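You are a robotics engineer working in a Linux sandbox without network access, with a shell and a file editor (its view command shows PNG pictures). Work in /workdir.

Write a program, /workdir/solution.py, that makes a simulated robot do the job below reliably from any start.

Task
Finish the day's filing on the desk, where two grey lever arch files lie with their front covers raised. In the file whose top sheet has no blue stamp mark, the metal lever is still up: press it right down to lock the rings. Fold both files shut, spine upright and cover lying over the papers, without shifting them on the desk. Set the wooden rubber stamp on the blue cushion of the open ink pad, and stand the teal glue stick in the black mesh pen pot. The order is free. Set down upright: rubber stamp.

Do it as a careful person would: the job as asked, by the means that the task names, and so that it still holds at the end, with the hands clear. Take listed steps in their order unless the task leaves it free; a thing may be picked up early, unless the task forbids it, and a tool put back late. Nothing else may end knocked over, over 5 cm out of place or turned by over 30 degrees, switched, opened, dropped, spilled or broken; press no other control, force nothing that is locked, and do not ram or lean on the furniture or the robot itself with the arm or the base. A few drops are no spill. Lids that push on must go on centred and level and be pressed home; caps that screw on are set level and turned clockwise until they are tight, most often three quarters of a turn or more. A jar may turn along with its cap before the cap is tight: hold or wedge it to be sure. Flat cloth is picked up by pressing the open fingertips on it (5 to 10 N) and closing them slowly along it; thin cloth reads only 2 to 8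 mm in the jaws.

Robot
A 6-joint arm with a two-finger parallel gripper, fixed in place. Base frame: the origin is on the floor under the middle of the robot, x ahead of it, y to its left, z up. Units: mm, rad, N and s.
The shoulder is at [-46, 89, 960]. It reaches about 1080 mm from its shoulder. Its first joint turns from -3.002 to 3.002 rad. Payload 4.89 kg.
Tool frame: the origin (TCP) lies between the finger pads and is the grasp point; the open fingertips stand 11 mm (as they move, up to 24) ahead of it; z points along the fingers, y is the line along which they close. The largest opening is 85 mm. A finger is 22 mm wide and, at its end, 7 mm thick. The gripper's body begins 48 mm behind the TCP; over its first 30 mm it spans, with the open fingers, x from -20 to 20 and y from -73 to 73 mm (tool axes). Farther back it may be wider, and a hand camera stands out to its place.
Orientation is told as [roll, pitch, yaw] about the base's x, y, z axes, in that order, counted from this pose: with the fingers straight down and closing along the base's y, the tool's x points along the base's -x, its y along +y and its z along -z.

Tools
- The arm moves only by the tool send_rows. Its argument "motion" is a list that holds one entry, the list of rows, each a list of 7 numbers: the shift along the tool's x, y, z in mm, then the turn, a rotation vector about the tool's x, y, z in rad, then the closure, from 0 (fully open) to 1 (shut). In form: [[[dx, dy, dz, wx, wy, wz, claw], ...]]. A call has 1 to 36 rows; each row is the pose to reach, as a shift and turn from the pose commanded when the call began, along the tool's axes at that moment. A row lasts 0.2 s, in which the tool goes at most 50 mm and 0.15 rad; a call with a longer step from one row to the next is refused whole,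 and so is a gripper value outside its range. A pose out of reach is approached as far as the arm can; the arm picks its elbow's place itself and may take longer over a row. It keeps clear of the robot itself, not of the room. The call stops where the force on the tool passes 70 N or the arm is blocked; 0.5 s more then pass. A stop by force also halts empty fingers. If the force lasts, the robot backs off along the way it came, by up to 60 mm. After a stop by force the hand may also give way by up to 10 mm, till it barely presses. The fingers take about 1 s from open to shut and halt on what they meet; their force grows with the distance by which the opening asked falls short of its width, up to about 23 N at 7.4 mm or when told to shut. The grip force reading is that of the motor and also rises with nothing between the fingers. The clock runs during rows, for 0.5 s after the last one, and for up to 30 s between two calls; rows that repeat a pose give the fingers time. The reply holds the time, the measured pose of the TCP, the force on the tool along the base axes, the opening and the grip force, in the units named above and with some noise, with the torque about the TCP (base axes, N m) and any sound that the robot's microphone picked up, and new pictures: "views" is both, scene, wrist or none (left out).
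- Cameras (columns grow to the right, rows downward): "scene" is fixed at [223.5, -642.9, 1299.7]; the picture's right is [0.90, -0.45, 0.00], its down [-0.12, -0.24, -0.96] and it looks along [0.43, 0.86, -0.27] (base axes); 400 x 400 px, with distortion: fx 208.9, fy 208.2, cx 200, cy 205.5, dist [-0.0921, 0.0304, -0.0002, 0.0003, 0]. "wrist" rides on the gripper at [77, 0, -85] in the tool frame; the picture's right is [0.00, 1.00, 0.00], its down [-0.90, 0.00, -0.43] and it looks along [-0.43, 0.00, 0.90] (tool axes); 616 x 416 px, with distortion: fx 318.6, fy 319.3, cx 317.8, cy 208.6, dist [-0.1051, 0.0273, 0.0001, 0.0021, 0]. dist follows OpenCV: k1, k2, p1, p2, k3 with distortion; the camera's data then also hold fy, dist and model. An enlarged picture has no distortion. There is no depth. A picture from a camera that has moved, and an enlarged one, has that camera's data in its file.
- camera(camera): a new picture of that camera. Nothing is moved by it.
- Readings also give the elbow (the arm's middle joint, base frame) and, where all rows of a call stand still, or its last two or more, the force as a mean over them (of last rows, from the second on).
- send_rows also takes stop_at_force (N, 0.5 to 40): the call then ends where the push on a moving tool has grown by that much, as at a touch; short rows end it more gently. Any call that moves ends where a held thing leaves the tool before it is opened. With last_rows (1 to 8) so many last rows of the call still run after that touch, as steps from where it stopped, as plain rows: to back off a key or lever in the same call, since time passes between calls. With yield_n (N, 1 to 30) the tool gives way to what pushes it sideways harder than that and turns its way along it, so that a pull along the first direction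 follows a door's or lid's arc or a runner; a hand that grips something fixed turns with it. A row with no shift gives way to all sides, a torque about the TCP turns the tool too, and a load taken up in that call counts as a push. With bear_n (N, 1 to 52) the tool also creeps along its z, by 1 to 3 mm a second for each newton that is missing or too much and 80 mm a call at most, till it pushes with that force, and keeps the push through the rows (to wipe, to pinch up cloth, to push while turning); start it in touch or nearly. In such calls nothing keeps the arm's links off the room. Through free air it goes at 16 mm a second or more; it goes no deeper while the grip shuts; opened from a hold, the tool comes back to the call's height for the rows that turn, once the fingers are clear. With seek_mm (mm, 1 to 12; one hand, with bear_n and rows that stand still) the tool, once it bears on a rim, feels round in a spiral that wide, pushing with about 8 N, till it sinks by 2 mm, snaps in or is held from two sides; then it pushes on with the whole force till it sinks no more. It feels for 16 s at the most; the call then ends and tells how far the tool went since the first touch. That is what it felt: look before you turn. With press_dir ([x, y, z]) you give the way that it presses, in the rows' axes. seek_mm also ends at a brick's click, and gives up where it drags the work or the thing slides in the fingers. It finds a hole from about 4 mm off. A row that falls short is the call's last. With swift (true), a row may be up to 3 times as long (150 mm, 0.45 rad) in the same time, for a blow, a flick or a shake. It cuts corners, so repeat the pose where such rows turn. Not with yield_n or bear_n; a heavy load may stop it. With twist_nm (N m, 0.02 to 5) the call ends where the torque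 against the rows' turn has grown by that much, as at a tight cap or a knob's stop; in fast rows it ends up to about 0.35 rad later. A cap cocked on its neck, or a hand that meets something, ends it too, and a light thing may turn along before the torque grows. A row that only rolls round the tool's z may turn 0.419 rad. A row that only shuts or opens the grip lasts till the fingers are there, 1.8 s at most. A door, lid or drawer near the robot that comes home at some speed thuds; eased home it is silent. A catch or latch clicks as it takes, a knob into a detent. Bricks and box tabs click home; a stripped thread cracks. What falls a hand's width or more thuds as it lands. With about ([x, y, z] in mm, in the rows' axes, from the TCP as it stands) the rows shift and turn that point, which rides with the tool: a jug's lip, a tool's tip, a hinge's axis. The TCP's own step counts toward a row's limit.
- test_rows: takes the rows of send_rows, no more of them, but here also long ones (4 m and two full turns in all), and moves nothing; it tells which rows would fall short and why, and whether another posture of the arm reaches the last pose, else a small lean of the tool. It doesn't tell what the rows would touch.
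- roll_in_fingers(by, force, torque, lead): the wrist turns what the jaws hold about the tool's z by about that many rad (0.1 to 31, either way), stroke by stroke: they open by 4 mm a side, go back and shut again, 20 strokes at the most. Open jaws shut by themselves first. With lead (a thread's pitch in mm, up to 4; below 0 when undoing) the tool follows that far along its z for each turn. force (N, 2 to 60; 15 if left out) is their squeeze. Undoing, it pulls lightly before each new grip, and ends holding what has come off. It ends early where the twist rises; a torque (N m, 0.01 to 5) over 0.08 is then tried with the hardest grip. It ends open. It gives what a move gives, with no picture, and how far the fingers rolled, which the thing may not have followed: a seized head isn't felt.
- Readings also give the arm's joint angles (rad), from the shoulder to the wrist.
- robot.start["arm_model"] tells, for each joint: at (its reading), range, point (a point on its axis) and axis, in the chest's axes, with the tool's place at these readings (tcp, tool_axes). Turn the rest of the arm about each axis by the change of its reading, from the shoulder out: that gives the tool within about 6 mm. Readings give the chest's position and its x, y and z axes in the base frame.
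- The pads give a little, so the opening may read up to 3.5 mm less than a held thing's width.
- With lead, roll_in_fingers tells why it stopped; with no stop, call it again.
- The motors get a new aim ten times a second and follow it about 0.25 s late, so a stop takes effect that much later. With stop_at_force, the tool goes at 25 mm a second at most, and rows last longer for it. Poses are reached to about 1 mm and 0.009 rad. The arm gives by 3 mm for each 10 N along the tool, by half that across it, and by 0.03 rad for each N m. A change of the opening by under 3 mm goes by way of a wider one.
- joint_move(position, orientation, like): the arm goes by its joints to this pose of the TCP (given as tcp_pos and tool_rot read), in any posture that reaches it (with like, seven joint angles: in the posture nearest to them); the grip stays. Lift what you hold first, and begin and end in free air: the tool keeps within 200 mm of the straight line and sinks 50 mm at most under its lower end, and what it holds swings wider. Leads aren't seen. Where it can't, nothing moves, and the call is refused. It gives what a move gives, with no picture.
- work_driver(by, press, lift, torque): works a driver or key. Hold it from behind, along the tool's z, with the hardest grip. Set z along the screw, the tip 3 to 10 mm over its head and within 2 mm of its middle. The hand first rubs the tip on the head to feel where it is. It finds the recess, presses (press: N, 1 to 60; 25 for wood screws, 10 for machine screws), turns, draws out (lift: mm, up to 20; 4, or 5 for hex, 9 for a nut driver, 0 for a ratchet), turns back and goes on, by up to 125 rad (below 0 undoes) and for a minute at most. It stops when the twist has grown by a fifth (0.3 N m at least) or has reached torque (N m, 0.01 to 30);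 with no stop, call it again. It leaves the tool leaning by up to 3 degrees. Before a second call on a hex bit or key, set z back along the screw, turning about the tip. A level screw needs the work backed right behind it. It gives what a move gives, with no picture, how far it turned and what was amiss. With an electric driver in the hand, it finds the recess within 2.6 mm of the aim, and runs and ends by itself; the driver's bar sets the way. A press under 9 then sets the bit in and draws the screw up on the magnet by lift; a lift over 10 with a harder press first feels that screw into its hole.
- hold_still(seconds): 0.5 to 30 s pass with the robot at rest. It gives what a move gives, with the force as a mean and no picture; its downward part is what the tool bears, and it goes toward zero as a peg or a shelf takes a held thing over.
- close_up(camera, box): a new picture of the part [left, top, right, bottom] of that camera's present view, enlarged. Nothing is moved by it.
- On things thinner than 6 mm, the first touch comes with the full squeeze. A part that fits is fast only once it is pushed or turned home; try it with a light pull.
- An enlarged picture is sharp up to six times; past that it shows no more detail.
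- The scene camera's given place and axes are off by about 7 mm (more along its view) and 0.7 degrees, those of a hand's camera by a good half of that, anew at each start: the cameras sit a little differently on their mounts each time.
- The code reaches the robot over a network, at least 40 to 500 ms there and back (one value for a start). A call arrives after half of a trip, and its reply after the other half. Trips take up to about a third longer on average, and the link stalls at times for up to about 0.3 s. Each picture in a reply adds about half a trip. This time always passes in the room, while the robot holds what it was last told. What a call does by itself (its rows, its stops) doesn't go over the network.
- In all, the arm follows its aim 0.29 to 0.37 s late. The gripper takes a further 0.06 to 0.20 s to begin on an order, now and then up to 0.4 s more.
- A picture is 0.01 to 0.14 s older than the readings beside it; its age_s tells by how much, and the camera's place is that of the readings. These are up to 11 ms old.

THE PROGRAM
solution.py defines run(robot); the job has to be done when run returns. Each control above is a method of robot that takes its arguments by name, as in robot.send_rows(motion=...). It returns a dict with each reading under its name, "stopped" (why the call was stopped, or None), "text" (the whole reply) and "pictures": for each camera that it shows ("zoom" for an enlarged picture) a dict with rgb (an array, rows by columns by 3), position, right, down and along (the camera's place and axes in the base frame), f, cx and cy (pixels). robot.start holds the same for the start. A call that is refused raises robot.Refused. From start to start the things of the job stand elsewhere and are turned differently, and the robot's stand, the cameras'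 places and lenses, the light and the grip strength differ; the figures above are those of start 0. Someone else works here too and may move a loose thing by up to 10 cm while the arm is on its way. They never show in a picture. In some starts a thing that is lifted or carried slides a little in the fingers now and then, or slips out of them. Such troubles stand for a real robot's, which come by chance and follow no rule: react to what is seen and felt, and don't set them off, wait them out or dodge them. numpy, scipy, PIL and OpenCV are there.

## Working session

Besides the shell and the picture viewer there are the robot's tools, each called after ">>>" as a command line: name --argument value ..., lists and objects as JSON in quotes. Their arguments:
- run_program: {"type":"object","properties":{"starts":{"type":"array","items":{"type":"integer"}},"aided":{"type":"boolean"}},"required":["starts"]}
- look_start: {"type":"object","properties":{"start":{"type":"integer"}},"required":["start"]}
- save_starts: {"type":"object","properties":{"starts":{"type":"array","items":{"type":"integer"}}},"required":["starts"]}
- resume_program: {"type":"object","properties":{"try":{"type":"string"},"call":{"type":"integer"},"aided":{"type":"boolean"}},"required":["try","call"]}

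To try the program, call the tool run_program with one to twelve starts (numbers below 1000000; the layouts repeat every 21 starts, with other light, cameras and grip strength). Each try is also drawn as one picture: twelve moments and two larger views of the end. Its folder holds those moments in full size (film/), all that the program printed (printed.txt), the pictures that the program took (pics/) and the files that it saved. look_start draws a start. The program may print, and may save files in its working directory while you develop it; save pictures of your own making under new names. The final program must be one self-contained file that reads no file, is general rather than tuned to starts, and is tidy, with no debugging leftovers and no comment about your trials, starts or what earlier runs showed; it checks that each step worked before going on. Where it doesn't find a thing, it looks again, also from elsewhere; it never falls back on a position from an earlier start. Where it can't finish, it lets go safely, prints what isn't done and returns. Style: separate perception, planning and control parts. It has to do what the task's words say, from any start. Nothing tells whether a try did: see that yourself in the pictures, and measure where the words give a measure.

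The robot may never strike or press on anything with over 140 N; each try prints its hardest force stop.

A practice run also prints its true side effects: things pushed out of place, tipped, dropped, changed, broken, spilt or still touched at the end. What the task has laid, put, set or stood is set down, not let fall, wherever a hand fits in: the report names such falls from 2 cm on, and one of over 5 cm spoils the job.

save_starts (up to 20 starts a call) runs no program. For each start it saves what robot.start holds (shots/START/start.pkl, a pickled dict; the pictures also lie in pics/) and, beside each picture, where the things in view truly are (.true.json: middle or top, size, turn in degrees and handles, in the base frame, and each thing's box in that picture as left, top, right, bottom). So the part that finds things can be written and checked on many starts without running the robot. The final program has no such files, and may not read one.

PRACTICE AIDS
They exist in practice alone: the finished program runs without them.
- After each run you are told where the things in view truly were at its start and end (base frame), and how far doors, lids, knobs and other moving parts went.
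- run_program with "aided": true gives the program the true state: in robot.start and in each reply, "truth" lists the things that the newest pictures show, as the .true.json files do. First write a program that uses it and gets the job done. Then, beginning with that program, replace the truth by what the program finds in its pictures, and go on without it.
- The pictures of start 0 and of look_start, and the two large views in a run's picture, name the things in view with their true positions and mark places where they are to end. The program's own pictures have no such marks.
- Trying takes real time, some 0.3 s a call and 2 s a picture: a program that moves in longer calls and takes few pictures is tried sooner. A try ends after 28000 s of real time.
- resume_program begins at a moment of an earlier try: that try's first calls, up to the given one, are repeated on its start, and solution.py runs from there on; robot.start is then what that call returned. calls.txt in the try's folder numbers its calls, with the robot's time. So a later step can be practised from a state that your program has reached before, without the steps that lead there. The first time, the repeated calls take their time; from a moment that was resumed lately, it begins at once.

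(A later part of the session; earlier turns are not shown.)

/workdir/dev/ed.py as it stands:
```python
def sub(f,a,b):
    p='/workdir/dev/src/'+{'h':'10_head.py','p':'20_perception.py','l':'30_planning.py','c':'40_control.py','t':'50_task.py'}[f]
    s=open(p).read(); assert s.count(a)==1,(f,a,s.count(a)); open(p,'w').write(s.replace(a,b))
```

```bash
cd /workdir; cat dev/src/40_control.py dev/src/50_task.py
```

```text
# ======================================================================================
# Control
# ======================================================================================

class Arm:
    """Moves the hand through poses in the base frame and keeps track of what it was told."""

    def __init__(self, robot):
        self.robot = robot
        self.kinematics = Kinematics(robot.start)
        self.read(robot.start)
        self.aim = self.tool
        self.asked_opening = FULL_OPENING

    def read(self, reply):
        axes = Rotation.from_euler("xyz", reply["tool_rot"]).as_matrix() @ FINGERS_DOWN
        self.tool = pose(reply["tcp_pos"], axes)
        self.opening = reply["opening"]
        self.force = np.array(reply.get("mean force", reply["force"]))
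        self.angles = reply["joint angles"]

    def rows(self, poses):
        closure = 1.0 - self.asked_opening / FULL_OPENING
        rows, last = [], np.zeros(3)
        for tool in poses:
            spin = turn_between(self.aim, tool)
            if np.linalg.norm(spin - last) > np.pi:     # keep turning the same way round
                spin -= 2 * np.pi * unit(spin)
            rows.append([*placed(inverse(self.aim), tool[:3, 3]), *spin, closure])
            last = spin
        return np.array([rows]).tolist()

    def can_follow(self, poses):
        """Whether the robot itself finds these poses in reach and clear of its own body."""
        every = int(np.ceil(len(poses) / 30))
        try:
            reply = self.robot.test_rows(motion=self.rows(poses[every - 1:-1:every] + poses[-1:]))
        except self.robot.Refused:
            return False
        return "fall short" not in reply["text"]

    def follow(self, poses, step=45.0, **options):
        """Move through the poses; tells whether the touch asked for in `options` ended it."""
        steps = in_steps(self.aim, poses, step)
        while steps:
            count = 1
            while count < min(36, len(steps)) and gap(self.aim, steps[count])[1] < 1.8:
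                count += 1
            part, steps = steps[:count], steps[count:]
            try:
                reply = self.robot.send_rows(motion=self.rows(part), **options)
            except self.robot.Refused as refusal:
                raise Trouble(str(refusal)) from refusal
            self.read(reply)
            if reply["stopped"]:
                return self.halted(reply["stopped"], part)
            self.aim = part[-1]
            if "bear_n" in options:
                self.aim = pose(self.tool[:3, 3] - 0.3 * self.force, self.aim[:3, :3])
            distance, angle = gap(self.aim, self.tool)
            if distance > 12.0 or angle > 0.06:
                self.aim = self.tool
                self.settle(self.tool)
                raise Trouble("the arm fell short of its path")
        return False

    def halted(self, reason, poses):
        """Take up the pose at which a call was stopped; only a wanted touch is no trouble."""
        if "as much as was asked" in reason:
            nearest = min(poses, key=lambda tool: gap(tool, self.tool)[0])
            self.aim = pose(self.tool[:3, 3], nearest[:3, :3])
            return True
        self.aim = self.tool
        raise (Slipped if "left the tool" in reason else Trouble)(reason)

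    def shift(self, shift, step=45.0, **options):
        return self.follow([shifted(self.aim, shift)], step, **options)

    def drag(self, shift, force):
        """Shift while bearing straight down with a force."""
        self.shift(shift, 2.0, bear_n=force, press_dir=(-UP @ self.aim[:3, :3]).tolist())

    def settle(self, tool):
        """Name a nearby pose outright, so that no error of the relative moves carries over."""
        angles = Rotation.from_matrix(tool[:3, :3] @ FINGERS_DOWN).as_euler("xyz")
        try:
            reply = self.robot.joint_move(position=tool[:3, 3].tolist(),
                                          orientation=angles.tolist(), like=list(self.angles))
        except self.robot.Refused:
            self.aim = self.tool
            return
        self.read(reply)
        self.aim = tool
        if reply["stopped"]:
            self.halted(reply["stopped"], [tool])

    def travel(self, space, plans, step=45.0, tries=25):
        """Go to the first pose of the first plan that can be followed through; returns it."""
        for plan in itertools.islice(plans, tries):
            for route in itertools.islice(space.routes(self.aim, plan[0]), 0, 5, 2):
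                if self.can_follow(route + plan[1:]):
                    self.follow(route, step)
                    self.settle(plan[0])
                    return plan
        raise Trouble("no clear way was found")

    def set_opening(self, opening):
        self.asked_opening = opening
        self.follow([self.aim])

    def rest(self, seconds=0.6):
        """Stand still for a moment; returns the mean force on the tool."""
        self.read(self.robot.hold_still(seconds=seconds))
        return self.force


# ======================================================================================
# The job
# ======================================================================================

class Lookout:
    """Takes the camera where it is needed and keeps the scene up to date."""

    def __init__(self, arm):
        self.arm, self.optics = arm, Optics()
        self.scene = self.load = None

    @property
    def held(self):
        return self.load and self.load.kind

    def space(self, but=()):
        solids = scene_solids(self.scene, [*but, self.held])
        if self.load is None:
            return Space(self.arm.kinematics, solids, self.arm.asked_opening)
        return Space(self.arm.kinematics, solids, self.held.width, load_spheres(self.load))

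    def picture(self):
        """A view from where the hand is; None until the desk has come into sight."""
        picture = self.arm.robot.camera(camera="wrist")["pictures"]["wrist"]
        if self.optics.wood is None:
            self.optics.wood = desk_tint(picture["rgb"])
        if self.optics.wood is not None:
            return View(picture, self.optics, self.arm.tool, self.arm.opening)
        return None

    def go_to_see(self, space, *viewpoint):
        """Go to a viewpoint; an empty hand is opened there, out of the camera's way."""
        self.arm.travel(space, space.admitted(view_plans(self.arm.kinematics, *viewpoint), 15.0))
        if self.load is None and self.arm.asked_opening < FULL_OPENING:
            self.arm.set_opening(FULL_OPENING)

    def look(self, space, *viewpoint):
        self.go_to_see(space, *viewpoint)
        return self.picture()

    def stand_back(self):
        space = self.space()
        height = DESK_HEIGHT + TRAY_HEIGHT + LIFT
        self.arm.travel(space, [[space.raised(self.arm.aim, height)]])

    def look_over(self, space, direction):
        target = self.arm.kinematics.base * [1, 1, 0] + 720.0 * heading(direction)
        return self.look(space, target + DESK_HEIGHT * UP, direction, 0.52, 680.0)

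    def look_at_file(self, space, file, slope=0.4, roll=0.0):
        return self.look(space, placed(file.frame, [0, -90, 40]),
                         bearing(file.frame[:3, 0]) + 0.3, slope, 500.0, roll)

    def survey(self):
        """Find the desk and both files; returns the file whose top sheet bears no blue mark."""
        kinematics = self.arm.kinematics
        everything = Box(np.eye(4), (-3000, -3000, 0), (3000, 3000, DESK_HEIGHT + COVER))
        space = Space(kinematics, [everything], FULL_OPENING)
        self.arm.follow([space.raised(self.arm.aim, DESK_HEIGHT + COVER + 130.0)])
        facing = bearing(self.arm.tool[:3, 3] - kinematics.base)
        for direction in (facing, 0.0, 0.8, -0.8):
            views = [self.look_over(space, direction)]
            if views[0] is not None:
                break
        else:
            raise Trouble("the desk was not found")
        studied = []
        for swings in ((0.6, 0.1, -0.5), (-0.25, 0.35), (0.85, -0.7)):
            yaw = desk_direction(views)
            views += [self.look_over(space, yaw + swing) for swing in swings]
            yaw = desk_direction(views)
            space.solids = [everything, *room_solids(measure_desk(views, yaw))]
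            for _ in range(2):
                for file in spot_files(views, yaw)[:3]:
                    if all(gap(file.frame, frame)[0] > 60.0 for frame in studied):
                        studied.append(file.frame)
                        views += [self.look_at_file(space, file),
                                  self.look_at_file(space, file, 0.6, -1.2)]
            self.optics.mount = np.eye(4)
            files, shares = fit_files(views, spot_files(views, yaw)[:3], calibrate=True)
            files = [file for file, share in zip(files, shares) if share > 0.65]
            inks = [ink_area(views, file) for file in files]
            if len(files) == 2 and None not in inks and max(inks) > 2 * min(inks) + 60:
                self.scene = Scene(measure_desk(views, yaw), sorted(
                    files, key=lambda file: file.frame[:3, 3] @ heading(yaw + np.pi / 2)))
                return files[int(np.argmin(inks))]
        raise Trouble("two open files, one with a blue mark, were not found")

    def study(self, file):
        """Look where a file lies now and how far it is folded."""
        others = [other for other in self.scene.files if other is not file]
        views, frame = [], file.frame
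        for slope, roll in ((0.4, 0.0), (0.6, -1.2), (0.25, 0.6)):
            views.append(self.look_at_file(self.space(), file, slope, roll))
            if len(views) > 1:
                spotted = spot_files(views, bearing(file.frame[:3, 0]))
                frame = min((one.frame for one in spotted if gap(one.frame, file.frame)[0] < 150),
                            key=lambda one: gap(one, file.frame)[0], default=frame)
            fits = [fit_files(views, [File(frame, *angles)], others)
                    for angles in ((0.0, COVER_STOP), (RING_REST, COVER_STOP), SHUT)]
            (best,), (share,) = max(fits, key=lambda fit: fit[1][0]
                                    + 0.1 * (abs(fit[0][0].spine - file.spine) < 0.2))
            if share > 0.65:
                file.frame, file.spine, file.cover = best.frame, best.spine, best.cover
                return
        raise Trouble("a file was not found again")

    def confirm_file(self, file):
        """Make sure, from where the hand is, that a file has not been moved meanwhile."""
        (seen,), (share,) = fit_files([self.picture()], [file])
        if share < 0.4 or gap(seen.frame, file.frame)[0] > 7.0:
            raise Trouble("a file is not where it was seen")

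    def watch(self):
        """Check all small things against a new picture; those that are gone are put in doubt."""
        view, things = self.picture(), self.scene.things
        if self.load is not None:
            self.load.update(view)
            things[self.held] = view.tool @ self.load.grip
        for kind in (STAMP, GLUE, PAD, POT):
            if (kind in things and kind is not self.held
                    and self.scene.confirm(kind, view) is False):
                self.scene.doubt(kind)
        return view

    def look_at(self, point, swing=0.0, distance=330.0):
        direction = bearing(point - self.arm.kinematics.base) + swing
        self.go_to_see(self.space(), point + 40.0 * UP, direction, 0.3, distance)
        return self.watch()

    def find_things(self):
        """Look for every small thing that is missing or in doubt, from more and more places."""
        scene, views = self.scene, []
        for kind in list(scene.doubted):
            near = np.append(scene.things[kind][:2, 3], DESK_HEIGHT)
            pair = [self.look_at(near, swing, 400.0) for swing in (0.5, -0.5)]
            if not scene.find(kind, pair, near):
                del scene.things[kind]
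            scene.doubted.remove(kind)
        middle = np.mean([placed(file.frame, [0, -BOARD / 2, 0]) for file in scene.files], axis=0)
        for ahead, aside, swing in ((60, -60, -0.3), (60, 60, 0.3), (280, 0, 0.0), (-60, 0, 0.0),
                                    (250, -350, 0.2), (250, 350, -0.2)):
            missing = [kind for kind in (PAD, POT, STAMP, GLUE)
                       if kind not in scene.things and kind not in scene.lost]
            if not missing:
                return
            views.append(self.look_at(middle + scene.desk.frame[:3, :2] @ [ahead, aside],
                                      swing, 560.0))
            for kind in missing * (len(views) > 1):
                scene.find(kind, views[-3:])
        scene.lost += [kind for kind in (PAD, POT, STAMP, GLUE) if kind not in scene.things]

    def inspect(self, kind):
        """See a thing from close by; returns its pose."""
        for swing in (0.0, 0.5, -0.5):
            self.find_things()
            if kind not in self.scene.things:
                break
            self.look_at(self.scene.things[kind][:3, 3], swing)
            if not self.scene.doubted:
                break
        if kind not in self.scene.things or kind in self.scene.doubted:
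            raise Trouble(f"the {kind.name} was not found")
        return self.scene.things[kind]


class FileWork:
    """Locks levers and folds covers."""

    def __init__(self, arm, lookout):
        self.arm, self.lookout = arm, lookout
        self.pressed = False
        self.folded = []

    def approach(self, file, plans, opening, near=()):
        """Go to the start of the first plan that keeps clear of all but the file itself."""
        self.arm.set_opening(opening)
        around = self.lookout.space(but=[file])
        around.solids += near
        return self.arm.travel(self.lookout.space(), around.admitted(plans, 8.0))

    def lock_lever(self, file):
        """Sweep the lever down, and again till the fingers no longer feel it on its arc."""
        self.lookout.study(file)
        for _ in range(3):
            plan = self.approach(file, lever_plans(self.arm.kinematics, file.frame), 0.0,
                                 board_solids(file)[2:])
            self.lookout.confirm_file(file)
            idle = self.arm.rest()
            if self.arm.follow(plan[1:2], 5.0, stop_at_force=3.0):
                raise Trouble("the fingers met something behind the lever")
            self.arm.follow(plan[2:-4], 5.0)
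            felt = np.linalg.norm(self.arm.rest() - idle) > 1.0
            if felt:
                self.arm.follow(plan[-4:], 5.0)
            self.arm.follow([shifted(self.arm.aim, 20.0 * UP),
                             shifted(self.arm.aim, 20.0 * UP - 90.0 * self.arm.aim[:3, 2])], 15.0)
            if not felt and self.pressed:
                return
            if not felt:
                raise Trouble("the lever was not felt")
            self.pressed = True
        raise Trouble("the lever springs back")

    def fold(self, file):
        """Shut a file: lower the cover, draw the spine upright, press the eyelets over the rings."""
        self.lookout.study(file)
        if file in self.folded and file.spine > SHUT[0] - 0.1:
            return
        if file.raised:
            self.lower_cover(file)
        for force in (11.0, 11.0, 12.0, 14.0, 16.0):
            height = self.press_cover(file, force)
            if height <= SHUT_HEIGHT + 7:
                file.spine, file.cover = SHUT
                self.folded.append(file)
                return
            if height >= ON_RINGS:
                self.draw_spine_up(file)
        raise Trouble("the cover does not stay down")

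    def lower_cover(self, file):
        """Take the cover's edge between the parted fingers and ease it down on to the rings."""
        plan = self.approach(file, fork_plans(self.arm.kinematics, file.frame), FORK_OPENING)
        self.lookout.confirm_file(file)
        away = plan[-1][:3, 3] - plan[-2][:3, 3]
        try:
            if self.arm.follow(plan[1:2], 4.0, stop_at_force=1.5):
                raise Trouble("the fingers met the cover's edge")
            self.arm.follow(plan[2:-1], 6.0)
            file.spine, file.cover = RING_REST, COVER_STOP
        finally:
            self.arm.shift(away, 10.0)
        self.arm.shift(LIFT * UP - 0.3 * away, 20.0)

    def draw_spine_up(self, file):
        """Bear on the cover beside its fold and draw it over the rings."""
        points = [(0, 14, SPINE + 30), (0, 14, ON_RINGS), (0, -10, SPINE)]
        plan = self.approach(file, press_plans(self.arm.kinematics, file.frame, points), 0.0)
        if self.arm.follow(plan[1:2], 3.0, stop_at_force=2.0):
            self.arm.drag(-24.0 * file.frame[:3, 1], 8.0)
        self.arm.shift(40.0 * UP, 15.0)

    def press_cover(self, file, force):
        """Feel the cover's height, pressing it down first if its eyelets have met the rings."""
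        low = SHUT_HEIGHT - 8
        points = [(0, -130, SPINE + 25), (0, -130, low), (0, -137, low)]
        plan = self.approach(file, press_plans(self.arm.kinematics, file.frame, points), 0.0)

        def feel():
            self.arm.follow(plan[1:2], 3.0, stop_at_force=2.0)
            return low + self.arm.tool[2, 3] - plan[1][2, 3]

        height = feel()
        if SHUT_HEIGHT + 4 < height < ON_RINGS:
            self.arm.follow(plan[2:], 2.0, stop_at_force=force)
            self.arm.follow([shifted(plan[1], (height + 8 - low) * UP)], 10.0)
            height = feel()
        self.arm.follow(plan[:1], 15.0)
        return height


class Tidying:
    """Picks small things up and sets them down."""

    def __init__(self, arm, lookout):
        self.arm, self.lookout = arm, lookout
        self.misses = 0                 # grasps or landings in a row that went amiss

    def put_away(self, kind):
        """Bring a thing to its place, by way of a free spot on the desk if need be."""
        lookout, scene = self.lookout, self.lookout.scene
        for _ in range(15):
            if lookout.load is not None:
                self.carry(kind, home=self.misses < 2)
                continue
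            lookout.inspect(HOMES[kind])
            upright = lookout.inspect(kind)[2, 2] > 0.9
            if HOMES[kind] in scene.things and scene.is_home(kind):
                return
            plans = GraspPlanner(self.arm.kinematics, scene, kind).pick_plans()
            if upright or (plans and self.misses < 2):
                self.pick_up(kind, plans)
            else:
                self.draw_out(kind)
        raise Trouble(f"the {kind.name} does not stay in its place")

    def draw_out(self, kind):
        """Draw a lying thing out of a corner where the fingers cannot close on it."""
        arm, lookout = self.arm, self.lookout
        self.misses = 0
        arm.set_opening(0.0)
        _, start, end = arm.travel(lookout.space(), drag_plans(arm.kinematics, lookout.scene, kind))
        stroke = (end - start)[:3, 3]
        lookout.scene.doubt(kind)
        if arm.follow([start], 3.0, stop_at_force=2.0):
            arm.drag(18.0 * unit(stroke), 4.0)
        else:
            arm.shift(stroke, 4.0, stop_at_force=4.0)
        arm.follow([shifted(arm.aim, LIFT * UP - 10.0 * unit(stroke))], 15.0)

    def pick_up(self, kind, plans):
        lookout, scene = self.lookout, self.lookout.scene
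        planned = placed(scene.things[kind], kind.hold * UP)
        self.misses += 1
        self.arm.set_opening(opening_for(kind))
        plan = self.arm.travel(lookout.space(), plans)
        for stage in range(2):
            lookout.watch()
            if scene.doubted:
                raise Trouble("something has been moved")
            offset = placed(scene.things[kind], kind.hold * UP) - planned
            path = [shifted(tool, offset) for tool in plan[stage:]]
            if self.arm.follow(path, 5.0, stop_at_force=2.5):
                scene.doubt(kind)
                raise Trouble(f"the fingers met something at the {kind.name}")
        self.arm.set_opening(0.0)
        if not kind.width - 6.0 < self.arm.opening < kind.width + 3.0:
            self.arm.set_opening(opening_for(kind))
            scene.doubt(kind)
            raise Trouble(f"the {kind.name} is not between the fingers")
        lookout.load, self.misses = Load(kind, inverse(self.arm.tool) @ scene.things[kind]), 0
        lookout.watch()
        self.arm.shift(HOVER * UP, 6.0)

    def carry(self, kind, home):
        """Take the held thing over its goal, correct for what a look shows, and set it down."""
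        arm, lookout = self.arm, self.lookout
        self.misses += 1
        for looks in range(6):
            lookout.find_things()
            plans = GraspPlanner(arm.kinematics, lookout.scene, kind).place_plans(
                arm.angles[6], lookout.load.grip, home)
            arrived = [plan for plan in plans if np.less(gap(plan[0], arm.aim), (6, 0.06)).all()]
            if looks and arrived:
                return self.set_down(kind, *arrived[0])
            arm.travel(lookout.space(), plans, 25.0)
            lookout.watch()
        raise Trouble(f"the {kind.name} could not be brought over its place")

    def set_down(self, kind, above, tool):
        lookout = self.lookout
        self.arm.follow([above], 5.0)
        if self.arm.follow([shifted(tool, 15.0 * UP)], 5.0, stop_at_force=2.5):
            self.arm.follow([above], 15.0)
            raise Trouble(f"the {kind.name} met something on its way down")
        if not self.arm.follow([shifted(tool, -12.0 * UP)], 1.5, stop_at_force=2.0):
            self.arm.follow([above], 15.0)
            raise Trouble(f"the {kind.name} found nothing to stand on")
        lookout.scene.things[kind] = tool @ lookout.load.grip
        lookout.load, self.misses = None, 0
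        self.arm.set_opening(kind.width + RELEASE)
        self.arm.shift(LIFT * UP, 10.0)
        self.arm.set_opening(FULL_OPENING)


class Clerk:
    """Takes the steps in turn, each with a few attempts, and notes what stays undone."""

    def __init__(self, robot):
        self.arm = Arm(robot)
        self.lookout = Lookout(self.arm)
        self.files = FileWork(self.arm, self.lookout)
        self.tidying = Tidying(self.arm, self.lookout)
        self.undone = []

    def attempt(self, wording, tries, step, *arguments):
        """Try a step till it works; tells whether it did. It ends with the hand empty."""
        for _ in range(tries):
            try:
                step(*arguments)
                return True
            except Trouble as trouble:
                reason = trouble
                self.recover(trouble)
        self.undone.append(f"{wording} ({reason})")
        for _ in range(3):
            if self.lookout.load is not None:
                try:
                    self.tidying.carry(self.lookout.held, home=False)
                except Trouble as trouble:
                    self.recover(trouble)
        return False

    def recover(self, trouble):
        """Take note if the held thing is gone; an empty hand backs off upward and opens."""
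        lookout, load = self.lookout, self.lookout.load
        if load and (isinstance(trouble, Slipped) or self.arm.opening < load.kind.width - 6):
            lookout.load = None
            lookout.scene.things[load.kind] = self.arm.tool @ load.grip
            lookout.scene.doubt(load.kind)
        if lookout.load is None:
            with contextlib.suppress(Trouble):
                space = Space(self.arm.kinematics, [], FULL_OPENING)
                self.arm.follow([space.raised(self.arm.aim, self.arm.aim[2, 3] + LIFT)], 15.0)
                self.arm.set_opening(FULL_OPENING)

    def work(self):
        """Do the job, and go over it once more: a step that finds its work done only looks."""
        try:
            unmarked = self.lookout.survey()
        except Trouble as trouble:
            self.undone.append(f"the whole job ({trouble})")
            return
        locked = self.attempt("pressing the lever down", 3, self.files.lock_lever, unmarked)
        if not locked:
            self.undone.append("folding the file whose lever is up")
        steps = [(f"folding the {side} file", 3, self.files.fold, file)
                 for file, side in zip(self.lookout.scene.files, ("right", "left"))
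                 if locked or file is not unmarked]
        steps += [(f"putting the {kind.name} to the {home.name}", 10, self.tidying.put_away, kind)
                  for kind, home in HOMES.items()]
        for _ in range(2):
            steps = [step for step in steps if self.attempt(*step)]
        with contextlib.suppress(Trouble):
            self.lookout.stand_back()


def run(robot):
    clerk = Clerk(robot)
    clerk.work()
    for line in clerk.undone:
        print("Not done:", line)
```

```bash
cd /workdir/dev; cat t20.py; echo ------; cat t4.py; echo ------; cat t17.py; echo ------; cat t18.py; echo -----; cat dbg.py inject.py load.py tr.sh
```

```text
from load import *
src('10_head.py','20_perception.py','30_planning.py')
np.set_printoptions(precision=1,suppress=True,linewidth=200)
L=runlog('023_start57'); F=File(level_pose(406.2,-687.8,751,-np.pi/4),*SHUT)
for c,p,k in ((222,[510.5,-670.2,777],STAMP),(298,[501.2,-667.8,783.2],STAMP),(374,[488.9,-660.2,786.6],STAMP),(682,[436.4,-606.6,785.1],GLUE)):
    e=[e for e in L if e['call']<c][-1]; T=pose(p,e['tool'][:3,:3]); S=hand_spheres(opening_for(k)); P=placed(T,S[:,:3])
    for n,sol in (('file',file_solids(F)[1]),('pot',thing_solid(POT,e['things']['pen pot']))):
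        d=sol.distance(P)-S[:,3]; print(c,n,round(d.min(),1),S[d.argmin()],end=' | ')
    print('tilt',np.degrees(np.arccos(-T[2,2])).round())
------
import sys,time,json; sys.path.insert(0,'/workdir/dev')
from load import *
if 'Kinematics' not in sys.modules['__main__'].__dict__: src('10_head.py','20_perception.py','30_planning.py')
np.set_printoptions(precision=2,suppress=True,linewidth=200)
def truth_scene(s):
    t={}
    for f in glob.glob(f'/workdir/shots/{s}/pics/*.true.json'):
        d=json.load(open(f)); d=d if isinstance(d,list) else d.get('things',d)
        for x in d: t[x['name']+('_top' if 'top' in x else '')]=x
    return t
if __name__=='__main__':
  for s in range(20):
    st=pickle.load(open(f'/workdir/shots/{s}/start.pkl','rb')); K=Kinematics(st); t=truth_scene(s)
    try:
        an=bearing(t['bill file spine']['axis']); D=level_pose(0,0,750,an)
        files=[File(pose(t[n+' file spine']['pivot'],turn(an*UP))) for n in ('voucher','bill')]
        u,v,_=placed(inverse(D),files[0].frame[:3,3]); vb=placed(inverse(D),files[1].frame[:3,3])[1]
        sc=Scene(Desk(D,np.array([u-155,v-400]),np.array([u+680,v+800]),[(np.array([u+310,v+440]),np.array([u+690,v+800]))]),files)
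        for k,n in ((PAD,'ink pad_top'),(POT,'pen pot'),(STAMP,'rubber stamp'),(GLUE,'glue stick')):
            c=t[n].get('centre',t[n].get('top')); sc.things[k]=level_pose(c[0],c[1],750,np.radians(t[n]['yaw']))
    except KeyError as e: print(s,'missing',e); continue
    out=f'{s}'
    for i,f in enumerate(files):
        sp=lambda o:Space(K,scene_solids(sc,but=[f]),o)
        if i==0:
            L=list(Space(K,scene_solids(sc,but=[f])+board_solids(f)[2:],0).admitted(lever_plans(K,f.frame),8)); out+=f' lever {len(L)} z{L[0][0][:3,2]@D[:3,:3]}' if L else ' NOLEVER'
        L=list(sp(40).admitted(fork_plans(K,f.frame),8)); out+=f' fork {len(L)}'
        L=list(sp(0).admitted(press_plans(K,f.frame,[(0,14,120),(0,14,60),(0,-130,40)]),5)); out+=f' press {len(L)}'
        f.spine,f.cover=1.62,1.745
    for k in (STAMP,GLUE):
        t0=time.time(); G=GraspPlanner(K,sc,k); goals=home_goals(K,sc,k); P=[x[1] for x in G.pick_plans()]
        if not P: out+=f' NO {k.name}'; continue
        c,(A,E)=G.placings(K.joints(P[0])[6],inverse(P[0])@sc.things[k],goals)[0]
        out+=f' | {k.name[:4]} n{len(P)} tilt {np.arccos(-P[0][2,2]):.2f} cam{P[0][2,0]:.1f} q7 {K.joints(P[0])[6]:.1f}>{K.joints(E)[6]:.1f} q4 {K.joints(P[0])[3]:.2f}>{K.joints(A)[3]:.2f} room {G.picking[0].clearance(P[:1]):.0f}>{G.placing[0].clearance([E]):.1f} {time.time()-t0:.1f}s'
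        sc.things[k]=E@inverse(P[0])@sc.things[k]
    print(out[out.index('|'):] if '|' in out else out,s)
------
from load import *
src('10_head.py','20_perception.py')
np.set_printoptions(precision=1,suppress=True,linewidth=200)
K={k.name:k for k in (STAMP,GLUE,PAD,POT)}
for r in sys.argv[1:]:
    L=runlog(r); seen=[]
    for a,b in zip(L,L[1:]):
        for k,h in ((STAMP,39),(GLUE,48.5)):
            t=b['truth'].get(k.name); t0=a['truth'].get(k.name)
            if not t or not t0 or a['held'] or b['held'] or t.get('tilt',0)<30 or np.linalg.norm(np.subtract(t['centre'],t0['centre']))>3: continue
            c=np.array(t['centre'],float); va,vb=view(a),view(b)
            if min(v.at(v.clear,v.project(c[None]))[0] for v in (va,vb))<.9: continue
            if sum(np.linalg.norm(c-s)<5 for s in seen)>1: continue
            seen.append(c)
            sc=Scene(Desk(level_pose(*c[:2],750,0),np.array([-200,-200]),np.array([200,200]),[]),[]); sc.things={K[n]:f for n,f in b['things'].items() if n!=k.name}
            s=search(k,[va,vb],sc.places(k)); F=s.frame
            print(r[4:],b['call'],k.name[:4],f'q{s.quality:.2f} err',placed(F,[0,0,h])-c,f"y{np.degrees(bearing(F[:3,0])):.0f} t{np.degrees(np.arccos(F[2,2])):.0f} true y{t['yaw']} t{t['tilt']}")
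------
import sys,time,json,collections; sys.path.insert(0,'/workdir/dev')
from load import *
src('10_head.py','20_perception.py','30_planning.py')
from t4 import truth_scene
np.set_printoptions(precision=2,suppress=True,linewidth=200)
def build(s):
    st=pickle.load(open(f'/workdir/shots/{s}/start.pkl','rb')); K=Kinematics(st); t=truth_scene(s)
    an=bearing(t['bill file spine']['axis']); D=level_pose(0,0,750,an)
    files=[File(pose(t[n+' file spine']['pivot'],turn(an*UP)),*SHUT) for n in ('voucher','bill')]
    u,v,_=placed(inverse(D),files[0].frame[:3,3])
    sc=Scene(Desk(D,np.array([u-255,v-400]),np.array([u+580,v+800]),[(np.array([u+210,v+440]),np.array([u+590,v+800]))]),files)
    for k,n in ((PAD,'ink pad_top'),(POT,'pen pot'),(STAMP,'rubber stamp'),(GLUE,'glue stick')):
        c=t[n].get('centre',t[n].get('top')); sc.things[k]=level_pose(c[0],c[1],750,np.radians(t[n]['yaw']))
    c=np.array(t['ink pad']['centre']) if 'ink pad' in t else None
    if c is not None and placed(inverse(sc.things[PAD]),c)[1]<0: sc.things[PAD]=sc.things[PAD]@level_pose(0,0,0,np.pi)
    return K,sc
if __name__=='__main__':
  rng=np.random.default_rng(int(sys.argv[1])); C=collections.Counter(); T=[]
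  for s in range(int(sys.argv[1])%2,20,2):
    try: K,sc=build(s)
    except KeyError: continue
    for k in (STAMP,GLUE):
      start=sc.things[k]
      for n in range(int(sys.argv[2])):
        sol=scene_solids(sc,but=[k])[1:]
        while True:
            p=start[:3,3]+rng.uniform(0,1)*(sc.things[HOMES[k]][:3,3]-start[:3,3])+rng.normal(0,50,3)*[1,1,0]
            F=level_pose(*p,rng.uniform(0,6.28))@k.rests[1]; d=min(x.distance(placed(F,k.points)).min() for x in sol)
            if d>0 and np.linalg.norm(placed(F,k.mark)[:2]-sc.things[POT][:2,3])>45 and (n%2 or d<4): break
        sc.things[k]=F; hist=''
        for step in range(10):
            t0=time.time(); G=GraspPlanner(K,sc,k); P=G.pick_plans(); T.append(time.time()-t0)
            if not P:
                D=next(drag_plans(K,sc,k),None)
                if not D: hist+='X'; break
                d=(D[2]-D[1])[:3,3]; rake=np.linalg.norm(d)>30; hist+='r' if rake else 'd'; d=unit(d)*(55 if rake else 11)
                sc.things[k]=shifted(sc.things[k],d); continue
            tool=P[0][1]; grip=inverse(tool)@sc.things[k]; Q=G.place_plans(K.joints(tool)[6],grip,True)
            if not Q: hist+='Y'; break
            sc.things[k]=Q[0][1]@grip
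            if sc.is_home(k): hist+='H'; break
            hist+='U' if sc.things[k][2,2]>.9 else 'F'
        C[k.name[:4],hist]+=1
        if hist[-1]!='H': print(s,k.name,hist,F[:3,3],F[:3,2],np.linalg.norm(F[:2,3]-K.base[:2]).round())
      sc.things[k]=start if k is GLUE else sc.things[PAD]@level_pose(0,0,14,0)
  print(*[f'{a}:{b}={c}' for (a,b),c in sorted(C.items())])
  print(np.mean(T),np.max(T))
-----


# ---- development tracing
import re, functools, pickle, time as _time
np.set_printoptions(precision=2, suppress=True, linewidth=200)
_S=dict(calls=0,t=0,pic=0,truth={},log=[],depth=0)
def _p(*a): print(f"[{_S['calls']} {_S['t']:.0f}s]"+' '*_S['depth'],*a)
class _Robot:
    def __init__(s,r): s._r=r; s.start=r.start; s.Refused=r.Refused
    def __getattr__(s,n):
        f=getattr(s._r,n)
        def g(**k):
            _S['calls']+=1
            try: r=f(**k)
            except s.Refused as e: _p('REFUSED',n,e); raise
            _S['t']=r.get('t',_S['t'])
            for t in r.get('truth',[]): _S['truth'][t['name']+('_top' if 'top' in t else '')]=t
            if r.get('stopped'): _p(' stop:',r['stopped'][:60],np.round(r['tcp_pos'],1),r['force'])
            for l in r.get('text','').split('\n'):
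                if l.startswith('heard'): _p(' ',l)
            if n=='test_rows' and 'fall short' in r['text']: _p(' test:',r['text'][-150:])
            if n=='camera': _S['last']=r['pictures']['wrist']
            return r
        return g
def _name(a):
    return a.name if isinstance(a,Kind) else f'file{np.round(a.frame[:2,3],1)}' if isinstance(a,File) else ''
def _trace(cls,*names):
    for n in names:
        def wrap(f,n=n):
            def g(self,*a,**k):
                _p(n,*map(_name,a)); _S['depth']+=1
                try: return f(self,*a,**k)
                except Trouble as e: _p('TROUBLE',n,e); raise
                finally: _S['depth']-=1
            return g
        setattr(cls,n,wrap(getattr(cls,n)))
_trace(FileWork,'lock_lever','fold','lower_cover','draw_spine_up','press_cover'); _trace(Tidying,'put_away','pick_up','carry','set_down','draw_out'); _trace(Lookout,'survey','inspect')
def _fs(F): return f"{np.round(F[:3,3],1)} y{np.degrees(bearing(F[:3,0])):.0f} t{np.degrees(np.arccos(min(1,F[2,2]))):.0f}"
def _tr(kind):
    t=_S['truth'].get(kind.name+('_top' if kind is PAD else ''))
    return f"true {t.get('centre',t.get('top'))} y{t['yaw']} t{t.get('tilt')}" if t else ''
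_ff=fit_files
def fit_files(views,files,others=(),calibrate=False):
    r=_ff(views,files,others,calibrate)
    if calibrate or max(r[1],default=0)>0.3: _p(' fit',len(views),*[f"{np.round(f.frame[:3,3],1)} {np.degrees([bearing(f.frame[:3,0]),f.spine,f.cover]).round(1)}" for f in r[0]],r[1],*((views[0].optics.mount[:3,3],) if calibrate else ()))
    return r
_cf=Scene.confirm
def _confirm(self,kind,view):
    old=self.things[kind]; r=_cf(self,kind,view)
    if r is not None:
        a,seen,whole=overlap(kind,self.things[kind],self.cleared(kind,[view])[0])
        _p(f" {kind.name[:4]} {r} q{a/max(seen,1):.2f} s{seen/max(whole,1):.1f} d{gap(old,self.things[kind])[0]:.1f}",_fs(self.things[kind]),_tr(kind))
    return r
Scene.confirm=_confirm
_se=search
def search(kind,views,places):
    r=_se(kind,views,places); _p(f" search {kind.name} q{r.quality:.2f} s{r.shown:.1f}",_fs(r.frame),_tr(kind)); return r
_fh=fit_in_hand
def fit_in_hand(kind,view,grip):
    r=_fh(kind,view,grip); g=inverse(view.tool)@r.frame
    _p(f" in hand q{r.quality:.2f} s{r.shown:.1f} hold{placed(g,kind.hold*UP)} turn{np.degrees(turn_between(grip,g))} centre{placed(r.frame,[0,0,39 if kind is STAMP else 48.5])}",_fs(r.frame),_tr(kind)); return r
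_pi=Lookout.picture
def _picture(self):
    v=_pi(self)
    _S['log'].append(dict(call=_S['calls'],pic={**_S['last'],'rgb':cv2.imencode('.jpg',_S['last']['rgb'],[cv2.IMWRITE_JPEG_QUALITY,98,cv2.IMWRITE_JPEG_SAMPLING_FACTOR,cv2.IMWRITE_JPEG_SAMPLING_FACTOR_444])[1]},tool=self.arm.tool.copy(),opening=self.arm.opening,truth=dict(_S['truth']),things={k.name:f for k,f in (self.scene.things if self.scene else {}).items()},held=self.held and self.held.name,grip=self.load and self.load.grip,mount=self.optics.mount,wood=self.optics.wood))
    return v
Lookout.picture=_picture
_pc=FileWork.press_cover
def _press(self,*a): h=_pc(self,*a); _p(' height',round(h,1)); return h
FileWork.press_cover=_press
_lu=Load.update
def _upd(self,v):
    g=self.grip; _lu(self,v); _p(' grip','SLID' if g is not self.grip else 'kept','centre',placed(v.tool@self.grip,[0,0,39 if self.kind is STAMP else 48.5]),_fs(v.tool@self.grip))
Load.update=_upd
_re=Arm.rest
def _rest(self,*a): f=_re(self,*a); _p(' rest',f); return f
Arm.rest=_rest
_so=Arm.set_opening
def _setop(self,o):
    _so(self,o)
    if o==0 and self.opening>3: _p(' opening',self.opening,'tilt',np.degrees(np.arccos(min(1,-self.tool[2,2]))).round())
Arm.set_opening=_setop
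_run=run
def run(robot):
    out=print; lines=[]
    globals()['print']=lambda *a: lines.append(' '.join(map(str,a)))
    try: _run(_Robot(robot))
    finally:
        globals()['print']=out
        open('trace.txt','w').write('\n'.join(lines)+'\n'); pickle.dump(_S['log'],open('log.pkl','wb'))
        for l in lines:
            if (re.search('TROUBLE (put_away|fold|lock_lever|survey)',l) and 'injected' not in l) or 'Not done' in l or 'REFUSED' in l or 'draw_out' in l: out(l[:110])


# ---- development fault injection
_MODE=dict(move=False,drop=True)
_rng=np.random.default_rng(); _done=set()
def _once(k):
    if k in _done: return False
    _done.add(k); return True
def _mislead(scene,kind):
    for _ in range(50):
        d=_rng.uniform(30,100)*heading(_rng.uniform(0,6.28)); F=shifted(scene.things[kind],d)
        P=placed(F,kind.points); sol=scene_solids(scene,but=[kind])[1:]
        if min(s.distance(P).min() for s in sol)>10 and placed(inverse(scene.desk.frame),P)[:,0].min()>scene.desk.low[0]:
            scene.things[kind]=F; _p('INJECT move',kind.name,d); return
_pu=Tidying.pick_up
def _pick(self,kind,plans):
    if _MODE['move'] and _once(('m',kind)): _mislead(self.lookout.scene,kind)
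    return _pu(self,kind,plans)
Tidying.pick_up=_pick
_ca=Tidying.carry
def _carry(self,kind,home=True):
    sc,arm=self.lookout.scene,self.arm
    if _MODE['drop'] and (_once(('d',kind)) or _once(('d2',kind))):
        sp=self.lookout.space(); to=sc.things[HOMES[kind]][:3,3]-arm.aim[:3,3]; to[2]=0
        for _ in range(50):
            g=shifted(arm.aim,to*_rng.uniform(0,.9)+_rng.uniform(0,90)*UP); g=pose(g[:3,3],g[:3,:3]@turn([0,_rng.uniform(-.5,.5),0]))
            if sp.clearance([g])>10: break
        arm.travel(sp,[[g]],25.0); _p('INJECT drop',kind.name,(g@self.lookout.load.grip)[:3,3])
        arm.asked_opening=kind.width+20
        with contextlib.suppress(Trouble): arm.shift(10*UP)
        arm.set_opening(0.0); raise Slipped('injected')
    if _MODE['move'] and _once(('h',kind)): _mislead(sc,HOMES[kind])
    return _ca(self,kind,home)
Tidying.carry=_carry
import pickle,numpy as np,cv2,sys,glob
sys.path.insert(0,'/workdir/dev')
from mont import mont
def load(s,run='014'):
    return pickle.load(open(f'/workdir/runs/{run}_start{s}/log.pkl','rb'))
def bgr(e): return np.ascontiguousarray(e['pic']['rgb'][:,:,::-1])
def src(*names):
    g={}
    for n in names: exec(compile(open(f'/workdir/dev/src/{n}').read(),n,'exec'),sys.modules['__main__'].__dict__)
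def draw(im,v,kind,F,c=(0,0,255),z=1,o=(0,0)):
    M=sys.modules['__main__']
    for g in kind.pieces.values():
        for p in g: cv2.polylines(im,[np.round(((cv2.convexHull(v.project(M.placed(F,p)).astype(np.float32))-o+.5)*z-.5)*16).astype(np.int32)],True,c,1,cv2.LINE_AA,4)
def view(e,mount=None):
    M=sys.modules['__main__']
    return M.View(e['pic'],M.Optics(e['wood'],e['mount'] if mount is None else mount),e['tool'],e['opening'])
def trueframe(e,kind):
    M=sys.modules['__main__']
    t=e['truth'].get(kind.name+('_top' if kind is M.PAD else ''))
    if not t: return None
    c=np.array(t.get('centre',t.get('top')),float); c[2]-={'rubber stamp':39,'glue stick':48.5,'ink pad':14,'pen pot':49}[kind.name]
    return M.level_pose(*c,np.radians(t['yaw']))
def runlog(r):
    L=pickle.load(open(glob.glob(f'/workdir/runs/{r}*/log.pkl')[0],'rb'))
    for e in L:
        if e['pic']['rgb'].ndim<3: e['pic']['rgb']=cv2.imdecode(e['pic']['rgb'],1)
    return L
#!/bin/bash
grep -E "INJECT|TROUBLE put_away|Not done|search|opening|draw_out|stop:|False|SLID|heard" /workdir/runs/$1*/trace.txt | awk '/INJECT/{f=1} f' | sed -E 's/stopped in row [0-9]+: the force on the tool changed by as much//; s/ +/ /g; s/ [0-9]+s\]/]/; s/rubber stamp/st/; s/glue stick/gl/; s/put_away //' | grep -v injected | cut -c1-130
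```

```bash
cd /workdir; grep -l "left the tool" runs/*/trace.txt; for r in 015_start6 016_start6 019_start56; do echo == $r; grep -n -B6 -A3 "left the tool" runs/$r/trace.txt | cut -c1-170 | head -24; done
```

```text
runs/015_start6/trace.txt
runs/023_start56/trace.txt
== 015_start6
172-[308 425s]    ink  True q0.94 s0.6 d0.2 [ 589.2 -536.2  750. ] y-131 t0 true [593.0, -535.0, 764.0] y-131.0 tNone
173-[310 428s]    opening 24.9 tilt 12.0
174-[312 429s]    in hand q0.93 s0.9 hold[-0.62  0.17 19.55] turn[-3.26 -3.26  0.2 ] centre[ 427.37 -566.6   820.5 ] [ 429.3 -570.   772.2] y-15 t5 true [424.0, -561.0, 8
175-[312 429s]    rubb True q0.59 s1.6 d7.3 [ 593.3 -532.9  764. ] y33 t0 true [594.0, -533.0, 803.0] y50.0 t0
176-[312 429s]    ink  True q0.97 s0.5 d0.0 [ 589.2 -536.2  750. ] y-131 t0 true [593.0, -535.0, 764.0] y-131.0 tNone
177-[312 429s]  carry glue stick
178:[315 433s]    stop: the held thing left the tool; the commanded pose is now the  [ 426.7 -568.3  966.1] [0.0, -0.1, 0.1]
179:[315 433s]   TROUBLE carry the held thing left the tool; the commanded pose is now the measured one
180:[315 433s]  TROUBLE put_away the held thing left the tool; the commanded pose is now the measured one
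181-[317 436s] put_away glue stick
182-[317 436s]  inspect pen pot
183-[321 439s]    rubb True q0.54 s1.3 d1.3 [ 594.3 -532.   764. ] y34 t0 true [594.0, -533.0, 803.0] y50.0 t0
--
204-[344 464s]    ink  True q0.96 s0.4 d0.0 [ 589.2 -536.2  750. ] y-131 t0 true [593.0, -535.0, 764.0] y-131.0 tNone
205-[344 464s]  carry glue stick
206-[348 467s]    in hand q0.72 s1.0 hold[-4.11  0.42 30.6 ] turn[ 1.31 -0.01 -0.27] centre[ 432.47 -575.33  868.59] [ 398.3 -540.9  869.7] y45 t91 true [423.0, -567.0, 8
207-[348 467s]    rubb True q0.63 s1.5 d4.9 [ 593.8 -532.8  764. ] y38 t0 true [594.0, -533.0, 803.0] y50.0 t0
208-[348 467s]    ink  True q0.98 s0.5 d0.0 [ 589.2 -536.2  750. ] y-131 t0 true [593.0, -535.0, 764.0] y-131.0 tNone
209-[348 467s]   set_down glue stick  
210:[350 472s]     stop: stopped in row 13: the held thing left the tool; the command [ 456.  -599.1  849.7] [-0.2, -0.5, 0.3]
211-[350 472s]      heard: thud
212:[350 472s]    TROUBLE set_down stopped in row 13: the held thing left the tool; the commanded pose is now the measured one
213:[350 472s]   TROUBLE carry stopped in row 13: the held thing left the tool; the commanded pose is now the measured one
214:[350 472s]  TROUBLE put_away stopped in row 13: the held thing left the tool; the commanded pose is now the measured one
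== 016_start6
== 019_start56
```

```bash
cd /workdir/dev; python3 - <<'E'
from ed import sub
sub('l','''        spheres += [(0, side * (0.25 * opening + 32), -50, 20), (0, side * 22, -68, 22)]
''','''        spheres += [(0, side * (0.25 * opening + 32), -50, 20), (0, side * 22, -68, 22)]
        link = np.linspace((inner + 25.5, tip - 51), (55.5 + 0.08 * opening, -64 - 0.27 * opening), 5)
        spheres += [(x, side * y, z, 8) for x in (-7, 7) for y, z in link]
''')
E
python3 t20.py; python3 t4.py
```

```text
222 file -3.3 [ -7.   60.  -79.1   8. ] | 222 pot 22.5 [  3.  -38.    8.    4.5] | tilt 46.0
298 file -4.1 [ -7.   58.4 -67.3   8. ] | 298 pot 28.2 [  3.  -38.    8.    4.5] | tilt 46.0
374 file -2.8 [ -7.   58.4 -67.3   8. ] | 374 pot 33.8 [  7.5 -31.5  15.5   3.5] | tilt 46.0
682 file -3.8 [ -7.   57.3 -66.    8. ] | 682 pot 72.5 [  7.5 -28.8  16.6   3.5] | tilt 45.0
| rubb n490 tilt 0.00 cam0.0 q7 -0.6>0.7 q4 1.70>1.32 room 45>45.7 1.0s | glue n255 tilt 0.50 cam0.5 q7 2.7>2.7 q4 1.48>0.66 room 31>5.8 1.6s 0
| rubb n475 tilt 0.00 cam0.0 q7 0.1>-0.3 q4 1.68>0.72 room 52>45.7 0.9s | glue n259 tilt 0.92 cam0.8 q7 2.5>2.7 q4 2.12>0.53 room 78>2.3 2.1s 1
| rubb n272 tilt 0.00 cam0.0 q7 -0.7>0.4 q4 1.74>1.13 room 23>45.7 0.8s | glue n299 tilt 0.79 cam0.7 q7 2.5>2.6 q4 2.33>0.66 room 61>4.2 2.1s 2
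| rubb n256 tilt 0.00 cam0.0 q7 -1.1>-0.1 q4 1.71>0.82 room 23>45.7 0.9s | glue n359 tilt 0.65 cam0.6 q7 2.5>2.6 q4 2.08>0.74 room 79>5.2 2.2s 3
| rubb n491 tilt 0.00 cam0.0 q7 0.1>-0.0 q4 1.75>1.14 room 44>45.7 0.9s | glue n365 tilt 0.65 cam0.6 q7 2.5>2.6 q4 2.14>0.75 room 60>5.2 2.3s 4
| rubb n192 tilt 0.50 cam0.5 q7 1.9>2.6 q4 2.02>0.70 room 47>43.2 0.8s | glue n483 tilt 0.00 cam0.0 q7 0.0>0.1 q4 1.67>1.13 room 48>6.6 3.0s 5
| rubb n325 tilt 0.00 cam0.0 q7 -0.6>0.8 q4 1.73>1.26 room 33>24.1 0.9s | glue n429 tilt 0.35 cam0.3 q7 2.4>2.6 q4 1.83>0.68 room 53>6.4 2.3s 6
| rubb n493 tilt 0.00 cam0.0 q7 -0.1>0.2 q4 1.61>1.26 room 48>45.7 0.9s | glue n334 tilt 0.50 cam0.5 q7 2.7>2.8 q4 1.82>0.70 room 40>5.8 2.0s 7
| rubb n452 tilt 0.00 cam0.0 q7 0.0>0.2 q4 1.75>0.96 room 52>45.7 1.0s | glue n284 tilt 0.50 cam0.5 q7 2.6>2.7 q4 1.59>0.66 room 31>5.8 1.7s 8
| rubb n273 tilt 0.35 cam0.3 q7 0.5>2.3 q4 1.57>0.70 room 22>43.7 0.8s | glue n482 tilt 0.00 cam0.0 q7 -0.0>-0.1 q4 1.97>1.28 room 83>6.6 2.9s 9
| rubb n297 tilt 0.00 cam0.0 q7 -0.0>0.1 q4 1.81>1.24 room 23>38.0 0.9s | glue n457 tilt 0.00 cam0.0 q7 0.2>0.1 q4 1.61>1.04 room 57>6.6 2.8s 10
| rubb n461 tilt 0.00 cam0.0 q7 -0.1>0.6 q4 1.64>1.01 room 52>45.7 1.0s | glue n206 tilt 0.65 cam0.6 q7 2.6>2.7 q4 1.56>0.69 room 63>5.2 1.5s 11
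| rubb n188 tilt 0.50 cam0.5 q7 -2.5>-2.3 q4 2.20>0.61 room 17>38.5 0.8s | glue n464 tilt 0.00 cam0.0 q7 0.0>0.0 q4 1.95>1.94 room 60>6.6 3.3s 12
| rubb n397 tilt 0.00 cam0.0 q7 -0.1>1.3 q4 1.56>1.20 room 52>45.7 1.0s | glue n352 tilt 0.00 cam0.0 q7 0.1>0.1 q4 1.19>0.73 room 20>6.6 2.1s 13
| rubb n469 tilt 0.00 cam0.0 q7 -0.5>0.2 q4 1.75>0.74 room 52>45.7 1.0s | glue n395 tilt 0.50 cam0.5 q7 2.7>2.6 q4 1.97>0.76 room 80>5.8 2.5s 14
| rubb n247 tilt 0.50 cam0.5 q7 1.3>2.7 q4 1.67>0.72 room 49>43.2 0.8s | glue n485 tilt 0.00 cam0.0 q7 -0.0>0.1 q4 1.63>0.99 room 35>6.6 2.8s 15
| rubb n452 tilt 0.00 cam0.0 q7 -0.2>-0.0 q4 1.96>1.59 room 52>45.7 1.1s | glue n473 tilt 0.00 cam0.0 q7 -0.0>-0.1 q4 2.12>0.65 room 83>6.6 2.7s 16
| rubb n435 tilt 0.00 cam0.0 q7 -0.0>0.7 q4 1.77>1.14 room 32>45.7 0.9s | glue n455 tilt 0.20 cam-0.2 q7 -0.1>-0.0 q4 1.98>0.56 room 82>6.5 2.5s 17
| rubb n298 tilt 0.50 cam0.5 q7 -1.9>-2.6 q4 1.88>0.66 room 49>43.2 0.8s | glue n478 tilt 0.00 cam0.0 q7 0.1>0.0 q4 1.73>1.08 room 62>6.6 2.8s 18
| rubb n336 tilt 0.00 cam0.0 q7 -1.0>0.1 q4 1.75>1.05 room 30>45.7 0.9s | glue n356 tilt 0.65 cam0.6 q7 2.5>2.6 q4 2.20>0.63 room 79>5.2 2.4s 19
```

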